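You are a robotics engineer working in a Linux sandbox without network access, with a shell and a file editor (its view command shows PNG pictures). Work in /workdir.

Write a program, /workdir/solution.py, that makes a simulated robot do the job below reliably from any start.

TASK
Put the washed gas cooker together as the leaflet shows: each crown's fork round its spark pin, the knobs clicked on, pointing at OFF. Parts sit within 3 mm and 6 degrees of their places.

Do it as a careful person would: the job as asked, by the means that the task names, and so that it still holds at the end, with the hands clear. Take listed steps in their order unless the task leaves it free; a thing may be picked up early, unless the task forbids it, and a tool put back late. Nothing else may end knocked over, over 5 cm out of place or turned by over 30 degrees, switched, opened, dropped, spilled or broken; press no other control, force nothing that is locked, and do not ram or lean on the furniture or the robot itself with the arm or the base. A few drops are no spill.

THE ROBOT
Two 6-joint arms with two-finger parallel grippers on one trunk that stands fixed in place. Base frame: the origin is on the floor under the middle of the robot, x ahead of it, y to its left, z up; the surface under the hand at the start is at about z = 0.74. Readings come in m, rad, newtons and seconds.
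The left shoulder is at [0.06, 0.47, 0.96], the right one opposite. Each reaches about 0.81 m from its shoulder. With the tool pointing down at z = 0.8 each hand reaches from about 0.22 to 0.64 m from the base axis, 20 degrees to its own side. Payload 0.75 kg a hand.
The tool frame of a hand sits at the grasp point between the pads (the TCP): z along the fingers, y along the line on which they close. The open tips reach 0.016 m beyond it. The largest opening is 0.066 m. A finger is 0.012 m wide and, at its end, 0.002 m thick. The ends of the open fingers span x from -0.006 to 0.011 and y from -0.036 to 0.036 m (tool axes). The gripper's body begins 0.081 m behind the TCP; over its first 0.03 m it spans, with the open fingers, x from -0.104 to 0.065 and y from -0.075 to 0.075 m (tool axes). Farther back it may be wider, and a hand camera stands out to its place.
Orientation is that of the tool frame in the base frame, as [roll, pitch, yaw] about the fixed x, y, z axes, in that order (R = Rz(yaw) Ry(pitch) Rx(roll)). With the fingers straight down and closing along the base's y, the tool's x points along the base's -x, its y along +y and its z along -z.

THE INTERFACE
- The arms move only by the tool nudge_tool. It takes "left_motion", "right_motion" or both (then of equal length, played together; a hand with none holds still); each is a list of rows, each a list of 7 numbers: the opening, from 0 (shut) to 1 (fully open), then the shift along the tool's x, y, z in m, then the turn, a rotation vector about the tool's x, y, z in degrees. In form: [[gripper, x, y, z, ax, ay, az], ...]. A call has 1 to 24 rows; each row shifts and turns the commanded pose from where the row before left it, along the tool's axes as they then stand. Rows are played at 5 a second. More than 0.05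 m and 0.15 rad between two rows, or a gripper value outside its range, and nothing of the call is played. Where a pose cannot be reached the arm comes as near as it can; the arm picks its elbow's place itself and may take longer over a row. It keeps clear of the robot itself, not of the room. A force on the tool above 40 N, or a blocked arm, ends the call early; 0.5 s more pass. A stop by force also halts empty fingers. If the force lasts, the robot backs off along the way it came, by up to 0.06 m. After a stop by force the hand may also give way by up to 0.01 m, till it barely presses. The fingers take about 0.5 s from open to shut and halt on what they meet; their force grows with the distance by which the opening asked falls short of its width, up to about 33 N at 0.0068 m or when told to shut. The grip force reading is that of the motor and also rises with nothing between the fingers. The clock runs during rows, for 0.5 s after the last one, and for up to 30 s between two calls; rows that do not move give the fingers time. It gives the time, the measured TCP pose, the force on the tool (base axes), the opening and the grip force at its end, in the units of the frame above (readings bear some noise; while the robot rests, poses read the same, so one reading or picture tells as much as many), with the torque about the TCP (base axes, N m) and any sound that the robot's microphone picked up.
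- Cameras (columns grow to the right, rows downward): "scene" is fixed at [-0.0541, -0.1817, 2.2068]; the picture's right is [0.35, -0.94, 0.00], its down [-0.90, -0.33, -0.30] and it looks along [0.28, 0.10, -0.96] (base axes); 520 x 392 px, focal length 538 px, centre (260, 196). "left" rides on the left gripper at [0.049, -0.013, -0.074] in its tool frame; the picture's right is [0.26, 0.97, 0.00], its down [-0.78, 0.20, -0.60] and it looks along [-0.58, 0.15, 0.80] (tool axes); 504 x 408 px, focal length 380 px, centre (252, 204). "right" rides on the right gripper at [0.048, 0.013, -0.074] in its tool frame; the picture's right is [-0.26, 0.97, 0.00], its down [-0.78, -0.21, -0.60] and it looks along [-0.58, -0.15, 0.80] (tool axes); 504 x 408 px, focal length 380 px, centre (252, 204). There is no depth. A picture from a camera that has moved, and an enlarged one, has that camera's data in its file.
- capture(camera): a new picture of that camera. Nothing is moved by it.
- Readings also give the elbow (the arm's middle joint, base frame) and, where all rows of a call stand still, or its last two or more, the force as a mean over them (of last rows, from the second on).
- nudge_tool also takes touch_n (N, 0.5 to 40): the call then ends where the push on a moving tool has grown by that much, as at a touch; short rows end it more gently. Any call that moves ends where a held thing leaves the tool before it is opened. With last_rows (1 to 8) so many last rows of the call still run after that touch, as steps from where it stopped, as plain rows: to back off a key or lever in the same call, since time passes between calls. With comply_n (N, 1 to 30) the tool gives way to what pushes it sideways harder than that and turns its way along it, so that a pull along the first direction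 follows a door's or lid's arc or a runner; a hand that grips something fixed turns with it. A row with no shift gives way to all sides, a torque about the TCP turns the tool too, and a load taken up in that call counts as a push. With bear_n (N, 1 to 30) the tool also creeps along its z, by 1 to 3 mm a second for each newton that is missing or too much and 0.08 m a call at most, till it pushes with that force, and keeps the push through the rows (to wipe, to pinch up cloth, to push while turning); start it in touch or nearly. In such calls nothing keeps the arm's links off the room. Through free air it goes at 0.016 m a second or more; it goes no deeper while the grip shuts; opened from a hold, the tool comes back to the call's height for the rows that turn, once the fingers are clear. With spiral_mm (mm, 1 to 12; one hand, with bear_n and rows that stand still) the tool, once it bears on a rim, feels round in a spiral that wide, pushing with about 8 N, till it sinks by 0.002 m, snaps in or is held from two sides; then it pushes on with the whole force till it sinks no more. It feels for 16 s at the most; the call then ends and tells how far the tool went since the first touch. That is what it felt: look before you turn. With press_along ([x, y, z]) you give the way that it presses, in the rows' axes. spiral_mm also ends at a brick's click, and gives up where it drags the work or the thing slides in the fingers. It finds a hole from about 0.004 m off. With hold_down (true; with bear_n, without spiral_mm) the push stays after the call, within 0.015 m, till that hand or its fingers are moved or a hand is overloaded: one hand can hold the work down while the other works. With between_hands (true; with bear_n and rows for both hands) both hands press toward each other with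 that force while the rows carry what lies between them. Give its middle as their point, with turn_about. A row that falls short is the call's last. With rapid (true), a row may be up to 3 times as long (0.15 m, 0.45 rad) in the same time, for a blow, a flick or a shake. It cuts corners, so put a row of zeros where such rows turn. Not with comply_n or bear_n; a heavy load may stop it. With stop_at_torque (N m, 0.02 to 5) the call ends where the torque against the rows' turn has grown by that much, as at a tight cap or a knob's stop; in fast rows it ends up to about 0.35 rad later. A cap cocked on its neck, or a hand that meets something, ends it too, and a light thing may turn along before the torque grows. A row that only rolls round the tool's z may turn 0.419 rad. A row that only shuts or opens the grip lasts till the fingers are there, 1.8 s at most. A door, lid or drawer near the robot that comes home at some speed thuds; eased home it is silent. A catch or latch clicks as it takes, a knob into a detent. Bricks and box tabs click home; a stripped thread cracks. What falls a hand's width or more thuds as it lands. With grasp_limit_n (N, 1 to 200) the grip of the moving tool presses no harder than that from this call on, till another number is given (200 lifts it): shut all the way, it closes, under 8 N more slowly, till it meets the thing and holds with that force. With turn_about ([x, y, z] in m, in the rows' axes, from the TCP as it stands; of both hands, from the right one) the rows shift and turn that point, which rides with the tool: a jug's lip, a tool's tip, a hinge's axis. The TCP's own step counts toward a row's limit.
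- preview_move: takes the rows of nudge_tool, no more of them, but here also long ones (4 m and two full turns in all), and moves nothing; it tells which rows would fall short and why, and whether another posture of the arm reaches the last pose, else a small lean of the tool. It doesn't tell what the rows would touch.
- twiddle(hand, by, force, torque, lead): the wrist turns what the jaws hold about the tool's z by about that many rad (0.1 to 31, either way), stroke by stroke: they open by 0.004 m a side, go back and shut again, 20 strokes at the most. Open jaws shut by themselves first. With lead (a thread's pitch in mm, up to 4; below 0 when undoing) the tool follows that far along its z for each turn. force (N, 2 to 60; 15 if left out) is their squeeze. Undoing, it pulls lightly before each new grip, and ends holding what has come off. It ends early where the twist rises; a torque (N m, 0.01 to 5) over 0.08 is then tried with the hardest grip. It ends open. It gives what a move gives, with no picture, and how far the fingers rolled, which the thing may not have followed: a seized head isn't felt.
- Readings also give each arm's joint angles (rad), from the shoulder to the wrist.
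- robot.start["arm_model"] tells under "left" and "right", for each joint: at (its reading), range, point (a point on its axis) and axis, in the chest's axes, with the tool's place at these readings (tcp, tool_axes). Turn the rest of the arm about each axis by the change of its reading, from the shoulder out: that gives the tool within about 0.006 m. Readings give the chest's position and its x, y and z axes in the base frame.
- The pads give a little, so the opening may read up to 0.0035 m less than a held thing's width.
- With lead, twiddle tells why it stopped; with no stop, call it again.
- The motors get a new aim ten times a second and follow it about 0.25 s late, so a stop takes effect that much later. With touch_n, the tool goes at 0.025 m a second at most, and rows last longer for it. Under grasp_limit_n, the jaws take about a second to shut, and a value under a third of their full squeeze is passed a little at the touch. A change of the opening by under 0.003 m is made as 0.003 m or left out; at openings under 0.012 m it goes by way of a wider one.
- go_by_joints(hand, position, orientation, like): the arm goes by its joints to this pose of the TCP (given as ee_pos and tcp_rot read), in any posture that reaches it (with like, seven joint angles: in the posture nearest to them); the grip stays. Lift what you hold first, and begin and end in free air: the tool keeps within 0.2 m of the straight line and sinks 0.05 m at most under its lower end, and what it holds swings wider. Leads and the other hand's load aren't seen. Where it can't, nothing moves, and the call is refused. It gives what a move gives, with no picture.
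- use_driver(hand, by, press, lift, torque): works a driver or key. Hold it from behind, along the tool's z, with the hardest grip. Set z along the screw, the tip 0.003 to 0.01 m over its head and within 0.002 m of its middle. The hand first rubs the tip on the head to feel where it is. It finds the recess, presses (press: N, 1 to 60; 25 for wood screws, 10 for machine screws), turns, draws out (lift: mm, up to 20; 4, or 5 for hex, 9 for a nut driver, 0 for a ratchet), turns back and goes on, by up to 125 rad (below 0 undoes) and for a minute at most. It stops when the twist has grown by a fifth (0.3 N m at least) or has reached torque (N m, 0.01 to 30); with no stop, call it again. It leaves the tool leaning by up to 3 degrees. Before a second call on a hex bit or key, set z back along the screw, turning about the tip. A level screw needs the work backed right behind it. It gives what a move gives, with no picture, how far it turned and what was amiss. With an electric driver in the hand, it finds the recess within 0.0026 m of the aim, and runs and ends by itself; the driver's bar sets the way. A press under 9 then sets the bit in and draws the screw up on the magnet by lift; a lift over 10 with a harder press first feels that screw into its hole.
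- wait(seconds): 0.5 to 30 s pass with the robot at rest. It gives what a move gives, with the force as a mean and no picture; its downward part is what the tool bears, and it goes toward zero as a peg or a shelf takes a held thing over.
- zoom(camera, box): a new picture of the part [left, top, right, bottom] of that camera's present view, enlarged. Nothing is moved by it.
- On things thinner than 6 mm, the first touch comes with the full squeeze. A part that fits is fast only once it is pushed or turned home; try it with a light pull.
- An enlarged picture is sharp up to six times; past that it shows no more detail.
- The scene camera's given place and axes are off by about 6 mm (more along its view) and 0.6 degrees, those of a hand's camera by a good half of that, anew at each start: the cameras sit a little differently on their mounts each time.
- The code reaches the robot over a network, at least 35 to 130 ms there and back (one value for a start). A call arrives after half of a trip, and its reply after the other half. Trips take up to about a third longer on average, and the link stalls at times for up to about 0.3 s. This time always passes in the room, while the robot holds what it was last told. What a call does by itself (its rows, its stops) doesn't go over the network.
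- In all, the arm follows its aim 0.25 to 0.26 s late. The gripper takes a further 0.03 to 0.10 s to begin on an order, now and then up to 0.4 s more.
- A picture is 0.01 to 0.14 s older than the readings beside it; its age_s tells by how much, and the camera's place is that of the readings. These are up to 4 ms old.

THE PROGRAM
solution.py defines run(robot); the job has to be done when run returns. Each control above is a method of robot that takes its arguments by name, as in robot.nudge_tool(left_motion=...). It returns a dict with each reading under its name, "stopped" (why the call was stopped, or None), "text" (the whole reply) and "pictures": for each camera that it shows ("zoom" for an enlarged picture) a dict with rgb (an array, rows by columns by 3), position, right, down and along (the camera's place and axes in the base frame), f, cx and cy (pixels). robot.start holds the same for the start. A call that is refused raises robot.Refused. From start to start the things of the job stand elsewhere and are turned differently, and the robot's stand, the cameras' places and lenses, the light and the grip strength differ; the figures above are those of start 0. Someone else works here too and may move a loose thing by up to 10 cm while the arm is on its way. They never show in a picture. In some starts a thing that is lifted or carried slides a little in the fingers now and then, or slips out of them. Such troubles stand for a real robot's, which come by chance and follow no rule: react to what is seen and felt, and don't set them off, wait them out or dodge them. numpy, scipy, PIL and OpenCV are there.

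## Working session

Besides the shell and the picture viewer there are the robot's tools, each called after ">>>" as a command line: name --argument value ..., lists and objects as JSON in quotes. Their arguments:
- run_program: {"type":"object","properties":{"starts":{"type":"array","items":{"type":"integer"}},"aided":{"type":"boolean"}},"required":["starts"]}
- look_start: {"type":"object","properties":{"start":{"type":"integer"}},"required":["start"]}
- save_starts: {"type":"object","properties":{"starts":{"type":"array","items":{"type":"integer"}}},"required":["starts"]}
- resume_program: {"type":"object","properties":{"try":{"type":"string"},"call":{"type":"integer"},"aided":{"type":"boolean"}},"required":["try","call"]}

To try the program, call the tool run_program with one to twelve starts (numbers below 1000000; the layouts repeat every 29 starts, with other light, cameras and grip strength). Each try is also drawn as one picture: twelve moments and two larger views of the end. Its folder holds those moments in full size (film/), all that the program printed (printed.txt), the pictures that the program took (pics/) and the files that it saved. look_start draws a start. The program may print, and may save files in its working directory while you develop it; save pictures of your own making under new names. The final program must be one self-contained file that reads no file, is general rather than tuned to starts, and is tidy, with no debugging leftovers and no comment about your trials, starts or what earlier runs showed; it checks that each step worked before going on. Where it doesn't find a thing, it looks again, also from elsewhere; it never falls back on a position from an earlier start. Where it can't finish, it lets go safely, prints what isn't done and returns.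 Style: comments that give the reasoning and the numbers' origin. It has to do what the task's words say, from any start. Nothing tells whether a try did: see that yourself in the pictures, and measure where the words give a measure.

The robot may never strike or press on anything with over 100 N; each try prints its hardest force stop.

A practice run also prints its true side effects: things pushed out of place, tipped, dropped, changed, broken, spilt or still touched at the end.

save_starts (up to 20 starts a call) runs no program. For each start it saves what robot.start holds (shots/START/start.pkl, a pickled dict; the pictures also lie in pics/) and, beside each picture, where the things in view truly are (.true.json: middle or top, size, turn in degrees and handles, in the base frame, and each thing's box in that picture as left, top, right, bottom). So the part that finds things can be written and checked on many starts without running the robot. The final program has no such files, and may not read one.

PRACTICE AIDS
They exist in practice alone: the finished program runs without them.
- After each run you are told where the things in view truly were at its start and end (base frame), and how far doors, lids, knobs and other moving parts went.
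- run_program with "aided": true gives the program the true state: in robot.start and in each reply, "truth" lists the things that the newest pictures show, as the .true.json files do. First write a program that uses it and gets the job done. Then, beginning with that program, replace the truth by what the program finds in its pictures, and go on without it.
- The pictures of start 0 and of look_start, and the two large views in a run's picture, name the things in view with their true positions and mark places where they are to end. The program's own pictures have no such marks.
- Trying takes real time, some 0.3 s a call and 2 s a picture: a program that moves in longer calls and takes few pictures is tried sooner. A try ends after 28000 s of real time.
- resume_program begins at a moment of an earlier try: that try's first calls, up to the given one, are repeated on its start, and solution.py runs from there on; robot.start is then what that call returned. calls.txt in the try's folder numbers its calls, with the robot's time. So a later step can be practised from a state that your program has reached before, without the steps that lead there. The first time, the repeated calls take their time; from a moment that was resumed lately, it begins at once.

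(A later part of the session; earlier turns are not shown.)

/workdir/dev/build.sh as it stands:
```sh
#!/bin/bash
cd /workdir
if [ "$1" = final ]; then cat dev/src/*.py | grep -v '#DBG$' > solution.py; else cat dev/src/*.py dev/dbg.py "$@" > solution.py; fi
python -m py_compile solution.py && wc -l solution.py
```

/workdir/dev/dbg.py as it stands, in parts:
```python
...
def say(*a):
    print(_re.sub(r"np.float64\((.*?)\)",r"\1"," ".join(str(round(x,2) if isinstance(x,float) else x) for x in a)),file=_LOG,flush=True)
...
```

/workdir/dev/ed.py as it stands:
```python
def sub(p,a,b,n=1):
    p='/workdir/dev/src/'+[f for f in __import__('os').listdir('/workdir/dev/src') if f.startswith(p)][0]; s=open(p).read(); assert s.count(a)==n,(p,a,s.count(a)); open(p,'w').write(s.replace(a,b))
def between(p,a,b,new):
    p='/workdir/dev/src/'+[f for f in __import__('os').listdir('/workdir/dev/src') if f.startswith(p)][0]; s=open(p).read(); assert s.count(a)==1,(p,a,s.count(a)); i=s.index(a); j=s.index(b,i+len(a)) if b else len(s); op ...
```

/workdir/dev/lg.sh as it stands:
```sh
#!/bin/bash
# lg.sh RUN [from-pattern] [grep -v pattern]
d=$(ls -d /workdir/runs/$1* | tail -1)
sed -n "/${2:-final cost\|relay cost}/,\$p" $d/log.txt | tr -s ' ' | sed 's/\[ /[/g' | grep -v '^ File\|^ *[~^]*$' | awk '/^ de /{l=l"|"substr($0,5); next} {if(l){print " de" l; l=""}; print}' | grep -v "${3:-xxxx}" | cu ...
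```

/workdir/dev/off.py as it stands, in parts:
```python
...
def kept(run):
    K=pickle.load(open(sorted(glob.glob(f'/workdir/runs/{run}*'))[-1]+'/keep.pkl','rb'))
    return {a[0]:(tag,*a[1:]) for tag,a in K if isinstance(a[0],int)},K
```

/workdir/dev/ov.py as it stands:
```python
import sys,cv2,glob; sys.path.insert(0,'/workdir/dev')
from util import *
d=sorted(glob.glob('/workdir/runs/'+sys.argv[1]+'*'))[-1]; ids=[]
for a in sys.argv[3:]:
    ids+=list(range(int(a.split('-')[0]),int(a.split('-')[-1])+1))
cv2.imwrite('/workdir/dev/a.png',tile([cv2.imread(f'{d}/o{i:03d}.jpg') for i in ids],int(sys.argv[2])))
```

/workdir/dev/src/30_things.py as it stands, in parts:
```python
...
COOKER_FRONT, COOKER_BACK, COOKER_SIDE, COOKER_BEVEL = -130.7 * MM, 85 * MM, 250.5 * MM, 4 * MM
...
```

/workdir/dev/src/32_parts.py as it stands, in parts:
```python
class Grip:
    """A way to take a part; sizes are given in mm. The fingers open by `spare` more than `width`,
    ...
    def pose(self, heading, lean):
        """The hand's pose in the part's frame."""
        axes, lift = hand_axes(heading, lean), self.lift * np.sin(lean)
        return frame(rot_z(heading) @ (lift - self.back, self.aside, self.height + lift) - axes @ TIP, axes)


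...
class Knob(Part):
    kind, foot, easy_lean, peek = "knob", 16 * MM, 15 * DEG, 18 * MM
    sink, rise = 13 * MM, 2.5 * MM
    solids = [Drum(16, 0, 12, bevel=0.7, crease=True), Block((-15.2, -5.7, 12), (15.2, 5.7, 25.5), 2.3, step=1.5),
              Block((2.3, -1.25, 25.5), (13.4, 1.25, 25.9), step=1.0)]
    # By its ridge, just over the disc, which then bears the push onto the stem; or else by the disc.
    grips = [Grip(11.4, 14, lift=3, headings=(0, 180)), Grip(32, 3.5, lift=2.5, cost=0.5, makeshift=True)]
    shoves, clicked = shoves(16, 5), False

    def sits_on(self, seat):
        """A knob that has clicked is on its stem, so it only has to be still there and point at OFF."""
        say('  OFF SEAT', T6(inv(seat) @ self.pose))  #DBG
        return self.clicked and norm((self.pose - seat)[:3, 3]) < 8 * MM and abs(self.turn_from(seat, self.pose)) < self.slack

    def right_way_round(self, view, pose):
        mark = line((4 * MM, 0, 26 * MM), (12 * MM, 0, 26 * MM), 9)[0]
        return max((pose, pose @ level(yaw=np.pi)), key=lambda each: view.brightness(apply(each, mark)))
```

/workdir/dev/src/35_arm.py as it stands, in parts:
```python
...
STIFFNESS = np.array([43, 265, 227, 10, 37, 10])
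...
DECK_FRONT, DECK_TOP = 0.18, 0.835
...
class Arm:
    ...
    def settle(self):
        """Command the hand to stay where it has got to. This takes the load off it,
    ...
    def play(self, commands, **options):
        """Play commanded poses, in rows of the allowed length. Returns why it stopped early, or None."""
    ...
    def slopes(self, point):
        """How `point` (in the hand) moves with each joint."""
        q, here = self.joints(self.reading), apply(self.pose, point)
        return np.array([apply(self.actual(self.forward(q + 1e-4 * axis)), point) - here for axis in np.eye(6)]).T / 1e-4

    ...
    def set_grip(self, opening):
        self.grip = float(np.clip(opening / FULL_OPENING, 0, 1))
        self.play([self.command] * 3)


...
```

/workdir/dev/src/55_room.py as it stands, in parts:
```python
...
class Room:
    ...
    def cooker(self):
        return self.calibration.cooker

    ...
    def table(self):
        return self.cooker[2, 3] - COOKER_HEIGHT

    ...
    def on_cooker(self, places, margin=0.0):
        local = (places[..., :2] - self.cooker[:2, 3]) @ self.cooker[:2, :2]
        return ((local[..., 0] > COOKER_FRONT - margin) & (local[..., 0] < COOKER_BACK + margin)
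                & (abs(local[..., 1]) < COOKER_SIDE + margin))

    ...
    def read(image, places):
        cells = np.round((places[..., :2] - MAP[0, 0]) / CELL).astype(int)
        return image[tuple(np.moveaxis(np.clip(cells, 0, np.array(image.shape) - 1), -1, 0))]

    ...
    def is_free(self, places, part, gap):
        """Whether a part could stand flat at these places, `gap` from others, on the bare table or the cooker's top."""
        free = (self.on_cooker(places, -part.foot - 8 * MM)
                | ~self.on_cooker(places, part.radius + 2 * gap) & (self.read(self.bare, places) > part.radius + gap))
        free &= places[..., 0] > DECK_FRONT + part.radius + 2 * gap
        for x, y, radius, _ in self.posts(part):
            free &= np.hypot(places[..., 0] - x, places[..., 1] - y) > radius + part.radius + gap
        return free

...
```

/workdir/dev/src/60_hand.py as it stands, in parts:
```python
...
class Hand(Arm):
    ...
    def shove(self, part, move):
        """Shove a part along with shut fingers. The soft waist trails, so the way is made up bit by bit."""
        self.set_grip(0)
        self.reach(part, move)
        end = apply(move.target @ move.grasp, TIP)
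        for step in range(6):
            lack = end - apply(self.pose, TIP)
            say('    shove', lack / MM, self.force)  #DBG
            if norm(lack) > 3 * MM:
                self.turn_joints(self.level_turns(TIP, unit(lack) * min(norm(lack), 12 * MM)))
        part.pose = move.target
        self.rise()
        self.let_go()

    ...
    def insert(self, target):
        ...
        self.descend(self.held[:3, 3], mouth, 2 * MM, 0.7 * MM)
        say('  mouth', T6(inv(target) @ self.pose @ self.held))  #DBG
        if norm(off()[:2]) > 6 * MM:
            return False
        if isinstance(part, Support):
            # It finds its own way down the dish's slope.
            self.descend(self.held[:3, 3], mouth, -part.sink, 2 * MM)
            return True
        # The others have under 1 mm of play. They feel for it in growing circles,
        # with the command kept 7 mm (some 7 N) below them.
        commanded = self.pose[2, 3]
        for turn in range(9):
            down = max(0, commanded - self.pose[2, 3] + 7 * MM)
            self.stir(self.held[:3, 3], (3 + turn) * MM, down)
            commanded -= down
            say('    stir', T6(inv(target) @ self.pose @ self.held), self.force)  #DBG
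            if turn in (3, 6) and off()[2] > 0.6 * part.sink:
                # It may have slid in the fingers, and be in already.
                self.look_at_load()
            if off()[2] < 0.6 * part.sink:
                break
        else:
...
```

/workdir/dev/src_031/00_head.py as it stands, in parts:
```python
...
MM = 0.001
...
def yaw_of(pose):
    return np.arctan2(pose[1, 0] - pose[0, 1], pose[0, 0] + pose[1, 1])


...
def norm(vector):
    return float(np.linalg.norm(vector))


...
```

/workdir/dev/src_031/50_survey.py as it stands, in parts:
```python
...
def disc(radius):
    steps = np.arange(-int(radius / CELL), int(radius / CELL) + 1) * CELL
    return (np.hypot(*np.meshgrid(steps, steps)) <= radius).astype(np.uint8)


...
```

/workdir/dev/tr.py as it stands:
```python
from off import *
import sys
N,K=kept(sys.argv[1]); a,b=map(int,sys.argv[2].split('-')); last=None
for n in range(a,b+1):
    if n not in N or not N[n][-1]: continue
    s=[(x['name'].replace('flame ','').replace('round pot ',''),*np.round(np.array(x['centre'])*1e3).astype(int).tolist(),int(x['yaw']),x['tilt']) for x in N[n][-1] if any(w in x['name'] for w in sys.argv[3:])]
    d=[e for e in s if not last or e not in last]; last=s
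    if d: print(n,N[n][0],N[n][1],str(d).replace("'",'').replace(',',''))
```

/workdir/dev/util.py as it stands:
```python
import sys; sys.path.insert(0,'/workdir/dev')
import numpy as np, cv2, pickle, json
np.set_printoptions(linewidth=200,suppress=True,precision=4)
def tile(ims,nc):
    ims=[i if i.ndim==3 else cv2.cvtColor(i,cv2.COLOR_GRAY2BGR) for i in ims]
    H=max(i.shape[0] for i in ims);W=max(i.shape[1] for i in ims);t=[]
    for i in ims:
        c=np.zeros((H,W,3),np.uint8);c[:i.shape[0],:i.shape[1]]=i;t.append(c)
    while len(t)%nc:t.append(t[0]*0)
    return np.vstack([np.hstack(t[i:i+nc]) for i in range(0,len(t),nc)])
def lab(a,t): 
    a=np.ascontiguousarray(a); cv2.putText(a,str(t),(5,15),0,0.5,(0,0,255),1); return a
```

```bash
cd /workdir/dev; python ov.py 036_start13 2 123-126; python tr.py 036_start13 121-127 knob; python - <<'EOF'
from off import *
N,K=kept('036_start13')
for n in range(123,127):
    p=N[n][2]; print(n,N[n][0],(p[:3,3]*1e3).round(1),round(np.degrees(yaw_of(p)),1))
EOF
```

```text
121 find knob [(gas knob 512 -265 753 162 0) (gas knob 516 -341 753 -102 0) (gas knob 627 -189 753 47 0)]
122 held knob [(gas knob 511 -265 790 162 0)]
123 find knob [(gas knob 274 -20 753 -180 0)]
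125 seen knob [(gas knob 272 -19 753 -178 0)]
127 held knob [(gas knob 272 -19 789 -179 0)]
123 find [272.2 -21.5 737.7] -89.8
124 find [272.2 -18.5 739.3] -91.1
125 seen [270.8 -19.5 737.9] -87.8
126 find [271.  -18.9 739.5] -89.0
```

View /workdir/dev/a.png

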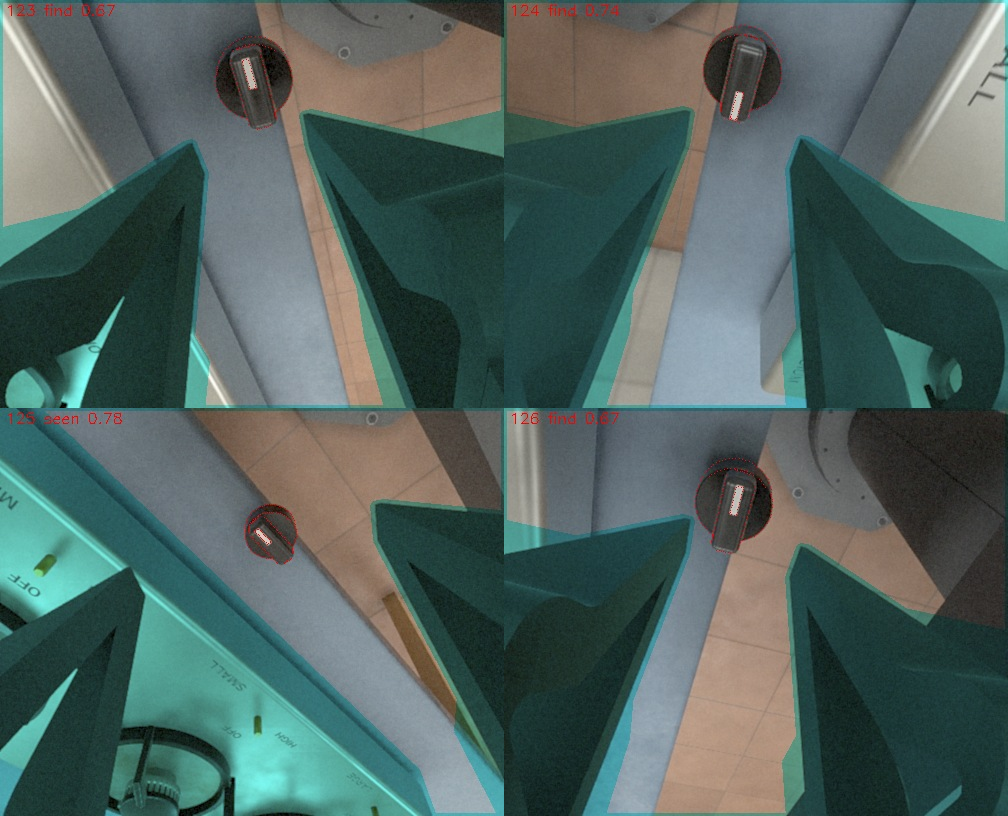

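```bash
cd /workdir/dev; python - <<'EOF'
from ed import *
sub('55','''        free = (self.on_cooker(places, -part.foot - 8 * MM)
                | ~self.on_cooker(places, part.radius + 2 * gap) & (self.read(self.bare, places) > part.radius + gap))
        free &= places[..., 0] > DECK_FRONT + part.radius + 2 * gap
''','''        free = ~self.on_cooker(places, part.radius + 2 * gap) & (self.read(self.bare, places) > part.radius + gap)
        # What lies below the table's front edge may look like table. It surely reaches as far as the cooker does.
        free &= (places[..., :2] - self.cooker[:2, 3]) @ self.cooker[:2, 0] > COOKER_FRONT + part.radius + gap
        free |= self.on_cooker(places, -part.foot - 8 * MM)
        free &= places[..., 0] > DECK_FRONT + part.radius + 2 * gap
''')
sub('32','Grip(11.4, 14, lift=3, headings=(0, 180))','Grip(11.4, 14, lift=3, spare=14, headings=(0, 180))')
sub('32','''    # By its ridge, just over the disc, which then bears the push onto the stem; or else by the disc.
''','''    # By its ridge, just over the disc, which then bears the push onto the stem; the fingers open
    # too little to get beside the disc. Or else by the disc.
''')
EOF
./lg.sh 036_start17 '^knob' 'blob' 230 | awk '/^knob/{n++} {a[n]=a[n] "\n" $0} END{for(i=1;i<=n;i++) if (a[i] ~ /STOP|mouth/) print a[i]}' | grep -v "share\|at grasp\|width" | head -90
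```

```text
knob right final cost 0.2 lean 0 grip 0 t=699
 anew right True cost 0.2 lean 5 4.79
 de|[-0.1 -0.2 18.8] f6 e|[1. 0.5 12. ] f3 e|[3.5 3.4 7.7] f2 |[2.4 2.3 4. ] f3 |[1.1 1. 1.2] f4 |[0.9 1.1 0.3] f5 
 de|[-1.1 -1. 10.6] f2 e|[-0.4 0.9 12.7] f-1 e|[-0.4 2.4 12.6] f0 |[-0. 4.1 9.9] f1 |[-0.3 4.1 9.2] f1 
 hover [-0.1 3.9 21.9 -0.1 -0. -0.4]
 de|[-0.2 3.9 8.9] f1 we|[-1. 1.3 5.2] f-0 w|[-0.9 0.7 4.1] f-1 w|[-0.4 0.7 4.2] f-1 |[0.4 0.2 3. ] f0 |[0.5 1.2 2.8] f3 |[0.5 0.9 2. ] f3 
 mouth [0.5 0.8 15. -0.9 0.3 -0.5]
 stir [0.1 -1.5 9.3 -1.7 0.5 -0.8] [-4.2 -13.7 0.6]
 stir [-0.2 -1.7 3.4 -1.9 0.6 -0.8] [1.4 3.7 3.3]
 sink [0.1 -1.2 3.2 -1.7 0.5 -0.8] [1.5 3.8 6.7]
 sink [0.4 -0.3 2.5 -1.6 0.5 -0.8] [2.8 10.6 13.4]
 press [-4.4 -16.4 1.3] [228.2 57.8 801.6] 
 press [4.6 15.5 13.8] [227.7 58.3 800.6] 
 press [-4.1 -13.2 10.3] [227.6 58.3 800.7] 
 HEARD 537 'snap'
 press [5.3 12.6 17.8] [228. 57.9 799.9] snap
 end [-0. -1.1 1.6 -1.4 1.2 -0.9]
 opened [0. 0.1 0. ]
 OFF SEAT [0.6 -1. 0.4 -0.4 0.3 -1.5]

knob right final cost 0.2 lean 0 grip 0 t=759
 anew right True cost 0.2 lean 0 0.68
 de|[-1.3 -0.7 18.8] f4 e|[3.3 1.9 14.6] f4 e|[4.1 2.8 10.5] f3 |[3.8 2.9 6.9] f2 e|[3.9 3. 6.6] f4 e|[2.6 2.5 4.9] f3 |[1.3 2. 2.8] f4 |[0.4 1.5 0.6] f5 
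 de|[-0.1 -0.5 14.2] f1 e|[1.7 2.5 9.4] f2 
 hover [1.2 2.8 23.4 -0. 0.8 -0.2]
 de|[1. 2.8 10.4] f2 |[1.2 2.8 7. ] f3 |[1.6 3.1 3.5] f2 e|[0.9 1.7 1.8] f1 e
 mouth [1. 1.6 14.8 -0.8 1.2 -0.2]
 stir [1.3 1.3 13.3 -1.1 1.3 -0.3] [-1.2 -2.6 13.4]
 stir [-0.3 -0.5 8.3 -1.9 1.8 -0.4] [-2.4 -2. 3.9]
 stir [-0.9 -0.6 3.4 -2. 2. -0.5] [0.1 0. 1.8]
 sink [-0.7 -0.2 3.1 -1.9 1.9 -0.6] [0.6 1.1 7.6]
 sink [-0.5 0.1 2.2 -1.8 1.9 -0.6] [-0.2 -0.5 12.1]
 press [0.2 1.9 4.9] [234. -107.5 800.5] 
 press [0.9 2.5 7.1] [233.7 -107.4 800.5] 
 press [3.8 7.9 11.5] [233.6 -107.4 799.9] 
 HEARD 577 'snap'
 press [4.6 6.9 16. ] [234. -107.5 799.4] snap
 end [-0.4 0.1 1.6 -1.5 1.9 -0.6]
 opened [0.5 -1. 0.9]
 OFF SEAT [-1.4 0.7 1.3 -0. -0.4 -2.7]

knob left final cost 0.3 lean 0 grip 0 t=712
 de|[-0.6 0.1 19.6] f4 e|[-1.1 1.2 11.1] f1 e|[0. -2.2 7.8] f3 |[-0.1 -2. 3.3] f2 |[-0.5 -1.1 0.9] f3 |[-0.4 -1.3 0.9] f5 |[-0.3 -1.5 0.9] f5 |[-0.2 -1.6 0.9] f7 |[-0.2 -1.5 0.9] f7 |[-0.1 -1.8 0.9] f12 
 STOP 627 stopped in row 1 (left hand): the force on the tool passed its limit at 40 N (the readings are from after the stop); the commanded pose is now the measured one 872.9
 de|[-0. 2.3 13.6] f3 e|[1.7 -0.9 8.4] f1 e|[3.2 -3.2 8.3] f-0 
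 hover [3.9 -2.2 21.7 0.7 0.7 -0.3]
 de|[4. -2. 8.7] f-0 w|[3. -1.6 6.6] f1 w|[2.3 -2.3 6.2] f2 w|[1.4 -3.2 6.6] f1 |[0.1 -2.8 3.4] f2 w|[-0.2 -2.5 2.5] f1 w|[0.8 -1.7 2.6] f2 
 mouth [0.7 -1.7 15.6 1.6 1.4 -0.8]
 stir [-0.1 0.3 9.5 2.6 2. -0.8] [-2.7 4.1 1.7]
 stir [-0.1 1.5 3.4 3.3 2.3 -0.3] [1.1 1. -0.1]
 sink [-0.1 1.4 3.2 3.4 2.3 -0.5] [0.5 3. 8.8]
 sink [0.1 0.9 2.2 3.4 2.3 -0.5] [-1.9 3.8 16.7]
 press [0.9 -4.7 4.8] [222.9 225. 800.9] 
 press [0.4 -1.5 6.5] [223. 225. 800.8] 
 press [4.7 -5.8 8.3] [222.9 225. 800.3] 
 press [2.7 -2.7 11.4] [222.9 225.1 800.1] 
 press [3.8 -5.5 14.1] [222.8 225.1 800. ] 
 HEARD 654 'snap'
 press [5. -5.2 16.3] [223.1 225.2 799.5] snap
 end [0.2 0.7 1.6 3.1 2.2 -0.3]
 opened [0.4 2.7 0.4]
 OFF SEAT [-0.7 0. 1.9 0.8 -0.1 1.1]
 OFF SEAT [-0.1 1.3 0.4 -0.1 -0.2 -2.5]
 OFF SEAT [0.3 -0.1 0.1 1.7 0.6 2.5]
 OFF SEAT [0.8 0.6 1.2 1.8 -1.4 1.8]
 OFF SEAT [0.3 1.3 0.2 -0.2 -0.2 -2.9]
 OFF SEAT [-1. -1. 1.1 0.5 0.8] 1.31
 OFF SEAT [-0.1 -0.4 0.4 -0.2 -1.2] 0.0
 OFF SEAT [0.3 -0. 0.1 1.6 0.6 2.2]
 OFF SEAT [1.6 -1.6 -0.5 0.3 -0.1] 0.0
 OFF SEAT [1.1 0.2 0.3 0.2 -0.3] -0.23
 OFF SEAT [1. 0.3 0.5 -0.5 -0.4 -2.7]
 OFF SEAT [-1.8 0.2 1.1 0.4 -0.2] -0.57
 OFF SEAT [-0.7 0.9 0.5 0.6 -1.4] 0.0
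 opened [0.3 -0.2 0.2]
calls 697 real 962
```

```bash
cd /workdir/dev; grep -B14 -A4 "STOP 627" ../runs/036_start17/log.txt | tr -s ' ' | cut -c1-200; python - <<'EOF'
import glob,re
import numpy as np
# forces at grasp over recent runs
F=[]
for d in sorted(glob.glob('/workdir/runs/03[1-6]_start*/log.txt')):
    cur=None
    for l in open(d):
        if ' final cost' in l or ' relay cost' in l: cur=l.split(' cost')[0]
        if l.startswith('  at grasp'):
            f=np.array(re.findall(r'\[(.*?)\]',l)[-1].split(),float); F.append((np.linalg.norm(f),d.split('/')[3],cur,f))
F.sort(key=lambda x:-x[0]); print(len(F))
for x in F[:14]: print(round(x[0]),*x[1:])
EOF
```

```text
 [137/c611] find knob share 0.81 hits 151 [-0.5 -0.2 -1.1 0.1 -1.2 1.1]
knob left final cost 0.3 lean 0 grip 0 t=712
 [138/c615] find knob share 0.70 hits 124 [ 2. -0.6 -0.3 -0.5 -0.1 -1.8]
 de [-0.6 0.1 19.6] f4 e
 de [-1.1 1.2 11.1] f1 e
 de [ 0. -2.2 7.8] f3 
 de [-0.1 -2. 3.3] f2 
 de [-0.5 -1.1 0.9] f3 
 de [-0.4 -1.3 0.9] f5 
 de [-0.3 -1.5 0.9] f5 
 de [-0.2 -1.6 0.9] f7 
 de [-0.2 -1.5 0.9] f7 
 de [-0.1 -1.8 0.9] f12 
 at grasp [-2.4 0.6 -0.8 1. 1.9 -0.1] tip [-0.1 -1.8 0.9] [-5. 11.8 12.5]
 STOP 627 stopped in row 1 (left hand): the force on the tool passed its limit at 40 N (the readings are from after the stop); the commanded pose is now the measured one 872.9
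 width 10.8 11.4
 [139/c630] held knob share 0.72 hits 84 [ 0.5 -0.2 0.3 0.7 -1.3 2.2]
 [140/c632] held knob share 0.64 hits 78 [-0. 0.2 -0.4 0.6 -0.2 -0.2]
 [141/c632] cooker share 0.68 hits 45 [-0.9 0.5 -0.1 0.1 0.2 0.1]
336
28 036_start13 large crown right relay [-23.5 -14.    5.5]
28 034_start13 small cap left relay [-21.4  13.6  11.3]
27 034_start28 small crown left final [-25.9   8.2   3.2]
26 036_start13 large cap right relay [-24.  -7.   6.]
26 034_start28 small cap right final [-19.5 -15.4   6.2]
25 034_start13 medium cap right final [-23.5  -7.    4.3]
24 034_start28 medium cap right final [-19.  -13.5   7.2]
23 036_start28 knob right final [-22.3  -3.5   1.6]
22 036_start5 small crown left final [-18.8  10.6   3.3]
22 036_start13 medium cap right final [-19.9  -7.4   4.8]
22 034_start13 large crown right relay [-18.1 -11.1   4.7]
21 034_start28 medium cap right relay [-14.6  -9.3  12.7]
21 034_start13 medium cap right final [-15.4 -14.8   0.8]
21 036_start42 knob left final [-12.5  17.3   1.1]
```

```bash
cd /workdir/dev; grep -B12 -A3 "passed its limit" ../runs/034_start17/log.txt | tr -s ' ' | cut -c1-150; python - <<'EOF'
import glob,re
import numpy as np, collections
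F=collections.defaultdict(list)
for d in sorted(glob.glob('/workdir/runs/0[23][0-9]_start*/log.txt'))[-45:]:
    cur=None
    for l in open(d):
        if ' final cost' in l or ' relay cost' in l: cur=re.sub('small |medium |large ','',l).split(' ')[0]
        if l.startswith('    stir'):
            f=np.array(re.findall(r'\[(.*?)\]',l)[-1].split(),float); F[cur].append([np.hypot(*f[:2]),f[2]])
for k,v in F.items(): print(k,len(v),np.percentile(v,[50,90,99,100],axis=0).T.round())
EOF
grep -l "passed its limit" ../runs/0[23][0-9]_start*/log.txt | tail -12
```

```text
 de [ 2. -2.3 9.2] f-1 e
 de [ 2.5 -2.8 6.4] f1 
 de [ 1.2 -1.4 2.7] f2 
 de [ 1.3 -1.5 2.5] f2 e
 de [ 1.6 -2. 2.4] f4 e
 de [ 1.4 -1.7 1.3] f3 e
 mouth [ 1.3 -1.7 14.3 1.9 1.7 0.3]
 stir [ 3.6 -0. 13.3 2.3 1.7 0.3] [-1.7 4.8 21.5]
 stir [ 3.6 -0.2 13.3 2.4 1.7 0.4] [-2.6 7. 22.4]
 stir [ 3.7 -0.4 13.2 2.4 1.6 0.4] [-1.5 6.9 25.4]
 stir [ 3.6 -0.3 13.2 2.2 1.8 0.4] [-1.9 5.5 21.4]
 [144/c664] held knob share 0.71 hits 86 [ 0. 0.2 0. 0.5 -0.2 -0. ]
 STOP 665 stopped in row 11 (left hand): the force on the tool passed its limit at 45 N (the readings are from after the stop); the commanded pose is 
TROUBLE knob the left arm stopped: stopped in row 11 (left hand): the force on the tool passed its limit at 45 N (the readings are from after the stop
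 de [-0.3 -0.7 18.8] f5 e
 de [ 0.2 -2.3 11.6] f0 e
 de [ 1.4 -3.8 7.9] f2 
crown 196 [[ 4. 10. 22. 26.]
 [ 4. 12. 17. 18.]]
cap 260 [[ 4. 12. 20. 23.]
 [ 4. 11. 14. 17.]]
knob 344 [[ 3.  8. 19. 21.]
 [ 6. 17. 26. 28.]]
../runs/020_start0/log.txt
../runs/021_start7/log.txt
../runs/024_start3/log.txt
../runs/025_start3/log.txt
../runs/026_start3/log.txt
../runs/029_start12/log.txt
../runs/034_start17/log.txt
../runs/034_start28/log.txt
../runs/036_start17/log.txt
```

```bash
cd /workdir/dev; python - <<'EOF'
from ed import *
sub('60','''        # The others have under 1 mm of play. They feel for it in growing circles,
        # with the command kept 7 mm (some 7 N) below them.
        commanded = self.pose[2, 3]
        for turn in range(9):
            down = max(0, commanded - self.pose[2, 3] + 7 * MM)
''','''        # The others have under 1 mm of play. They feel for it in growing circles, with the command
        # kept up to 7 mm below them. That presses with 9 N at most; at 20 N they would no longer slide.
        lead = min(7 * MM, 9.0 * self.slopes(self.held[:3, 3])[2, 1] ** 2 / STIFFNESS[1])
        commanded = self.pose[2, 3]
        for turn in range(9):
            down = max(0, commanded - self.pose[2, 3] + lead)
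''')
sub('60','''        self.set_grip(0)
        say('  width\'''','''        if self.force[2] > 9:
            self.settle()
        self.set_grip(0)
        say('  width\'''')
EOF
cd ..; dev/build.sh; sed -n '/def take/,/def rise/p' dev/src/60_hand.py
```

```text
1907 solution.py
    def take(self, part, move):
        """Close on a part and lift it a little."""
        self.reach(part, move)
        # Closing centres it and sets it square to the pads; shift and swing along them remain.
        off = to_twist(frame(-TIP) @ inv(self.pose) @ part.pose @ move.grasp @ frame(TIP)) * (1, 0, 1, 0, 1, 0)
        if self.force[2] > 9:
            self.settle()
        self.set_grip(0)
        say('  width', round(self.width / MM, 1), move.grip.width / MM)  #DBG
        # The pads give by up to 3.5 mm.
        if not move.grip.width - 3.7 * MM < self.width < move.grip.width + 3 * MM:
            raise Trouble("the fingers did not close on it")
        self.part, self.held = part, frame(TIP) @ from_twist(off) @ frame(-TIP) @ inv(move.grasp)
        self.rise()
        self.look_at_load()

    def rise(self):
```

```bash
cd /workdir/dev; python - <<'EOF'
from ed import *
sub('60','''        if self.force[2] > 9:
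            self.settle()
''','''        # Tips that bear on something (friction reads up to 9 N) would scrape over it.
        if self.force[2] > 9:
            self.settle()
''')
EOF
cd ..; dev/build.sh
```

```text
1908 solution.py
```

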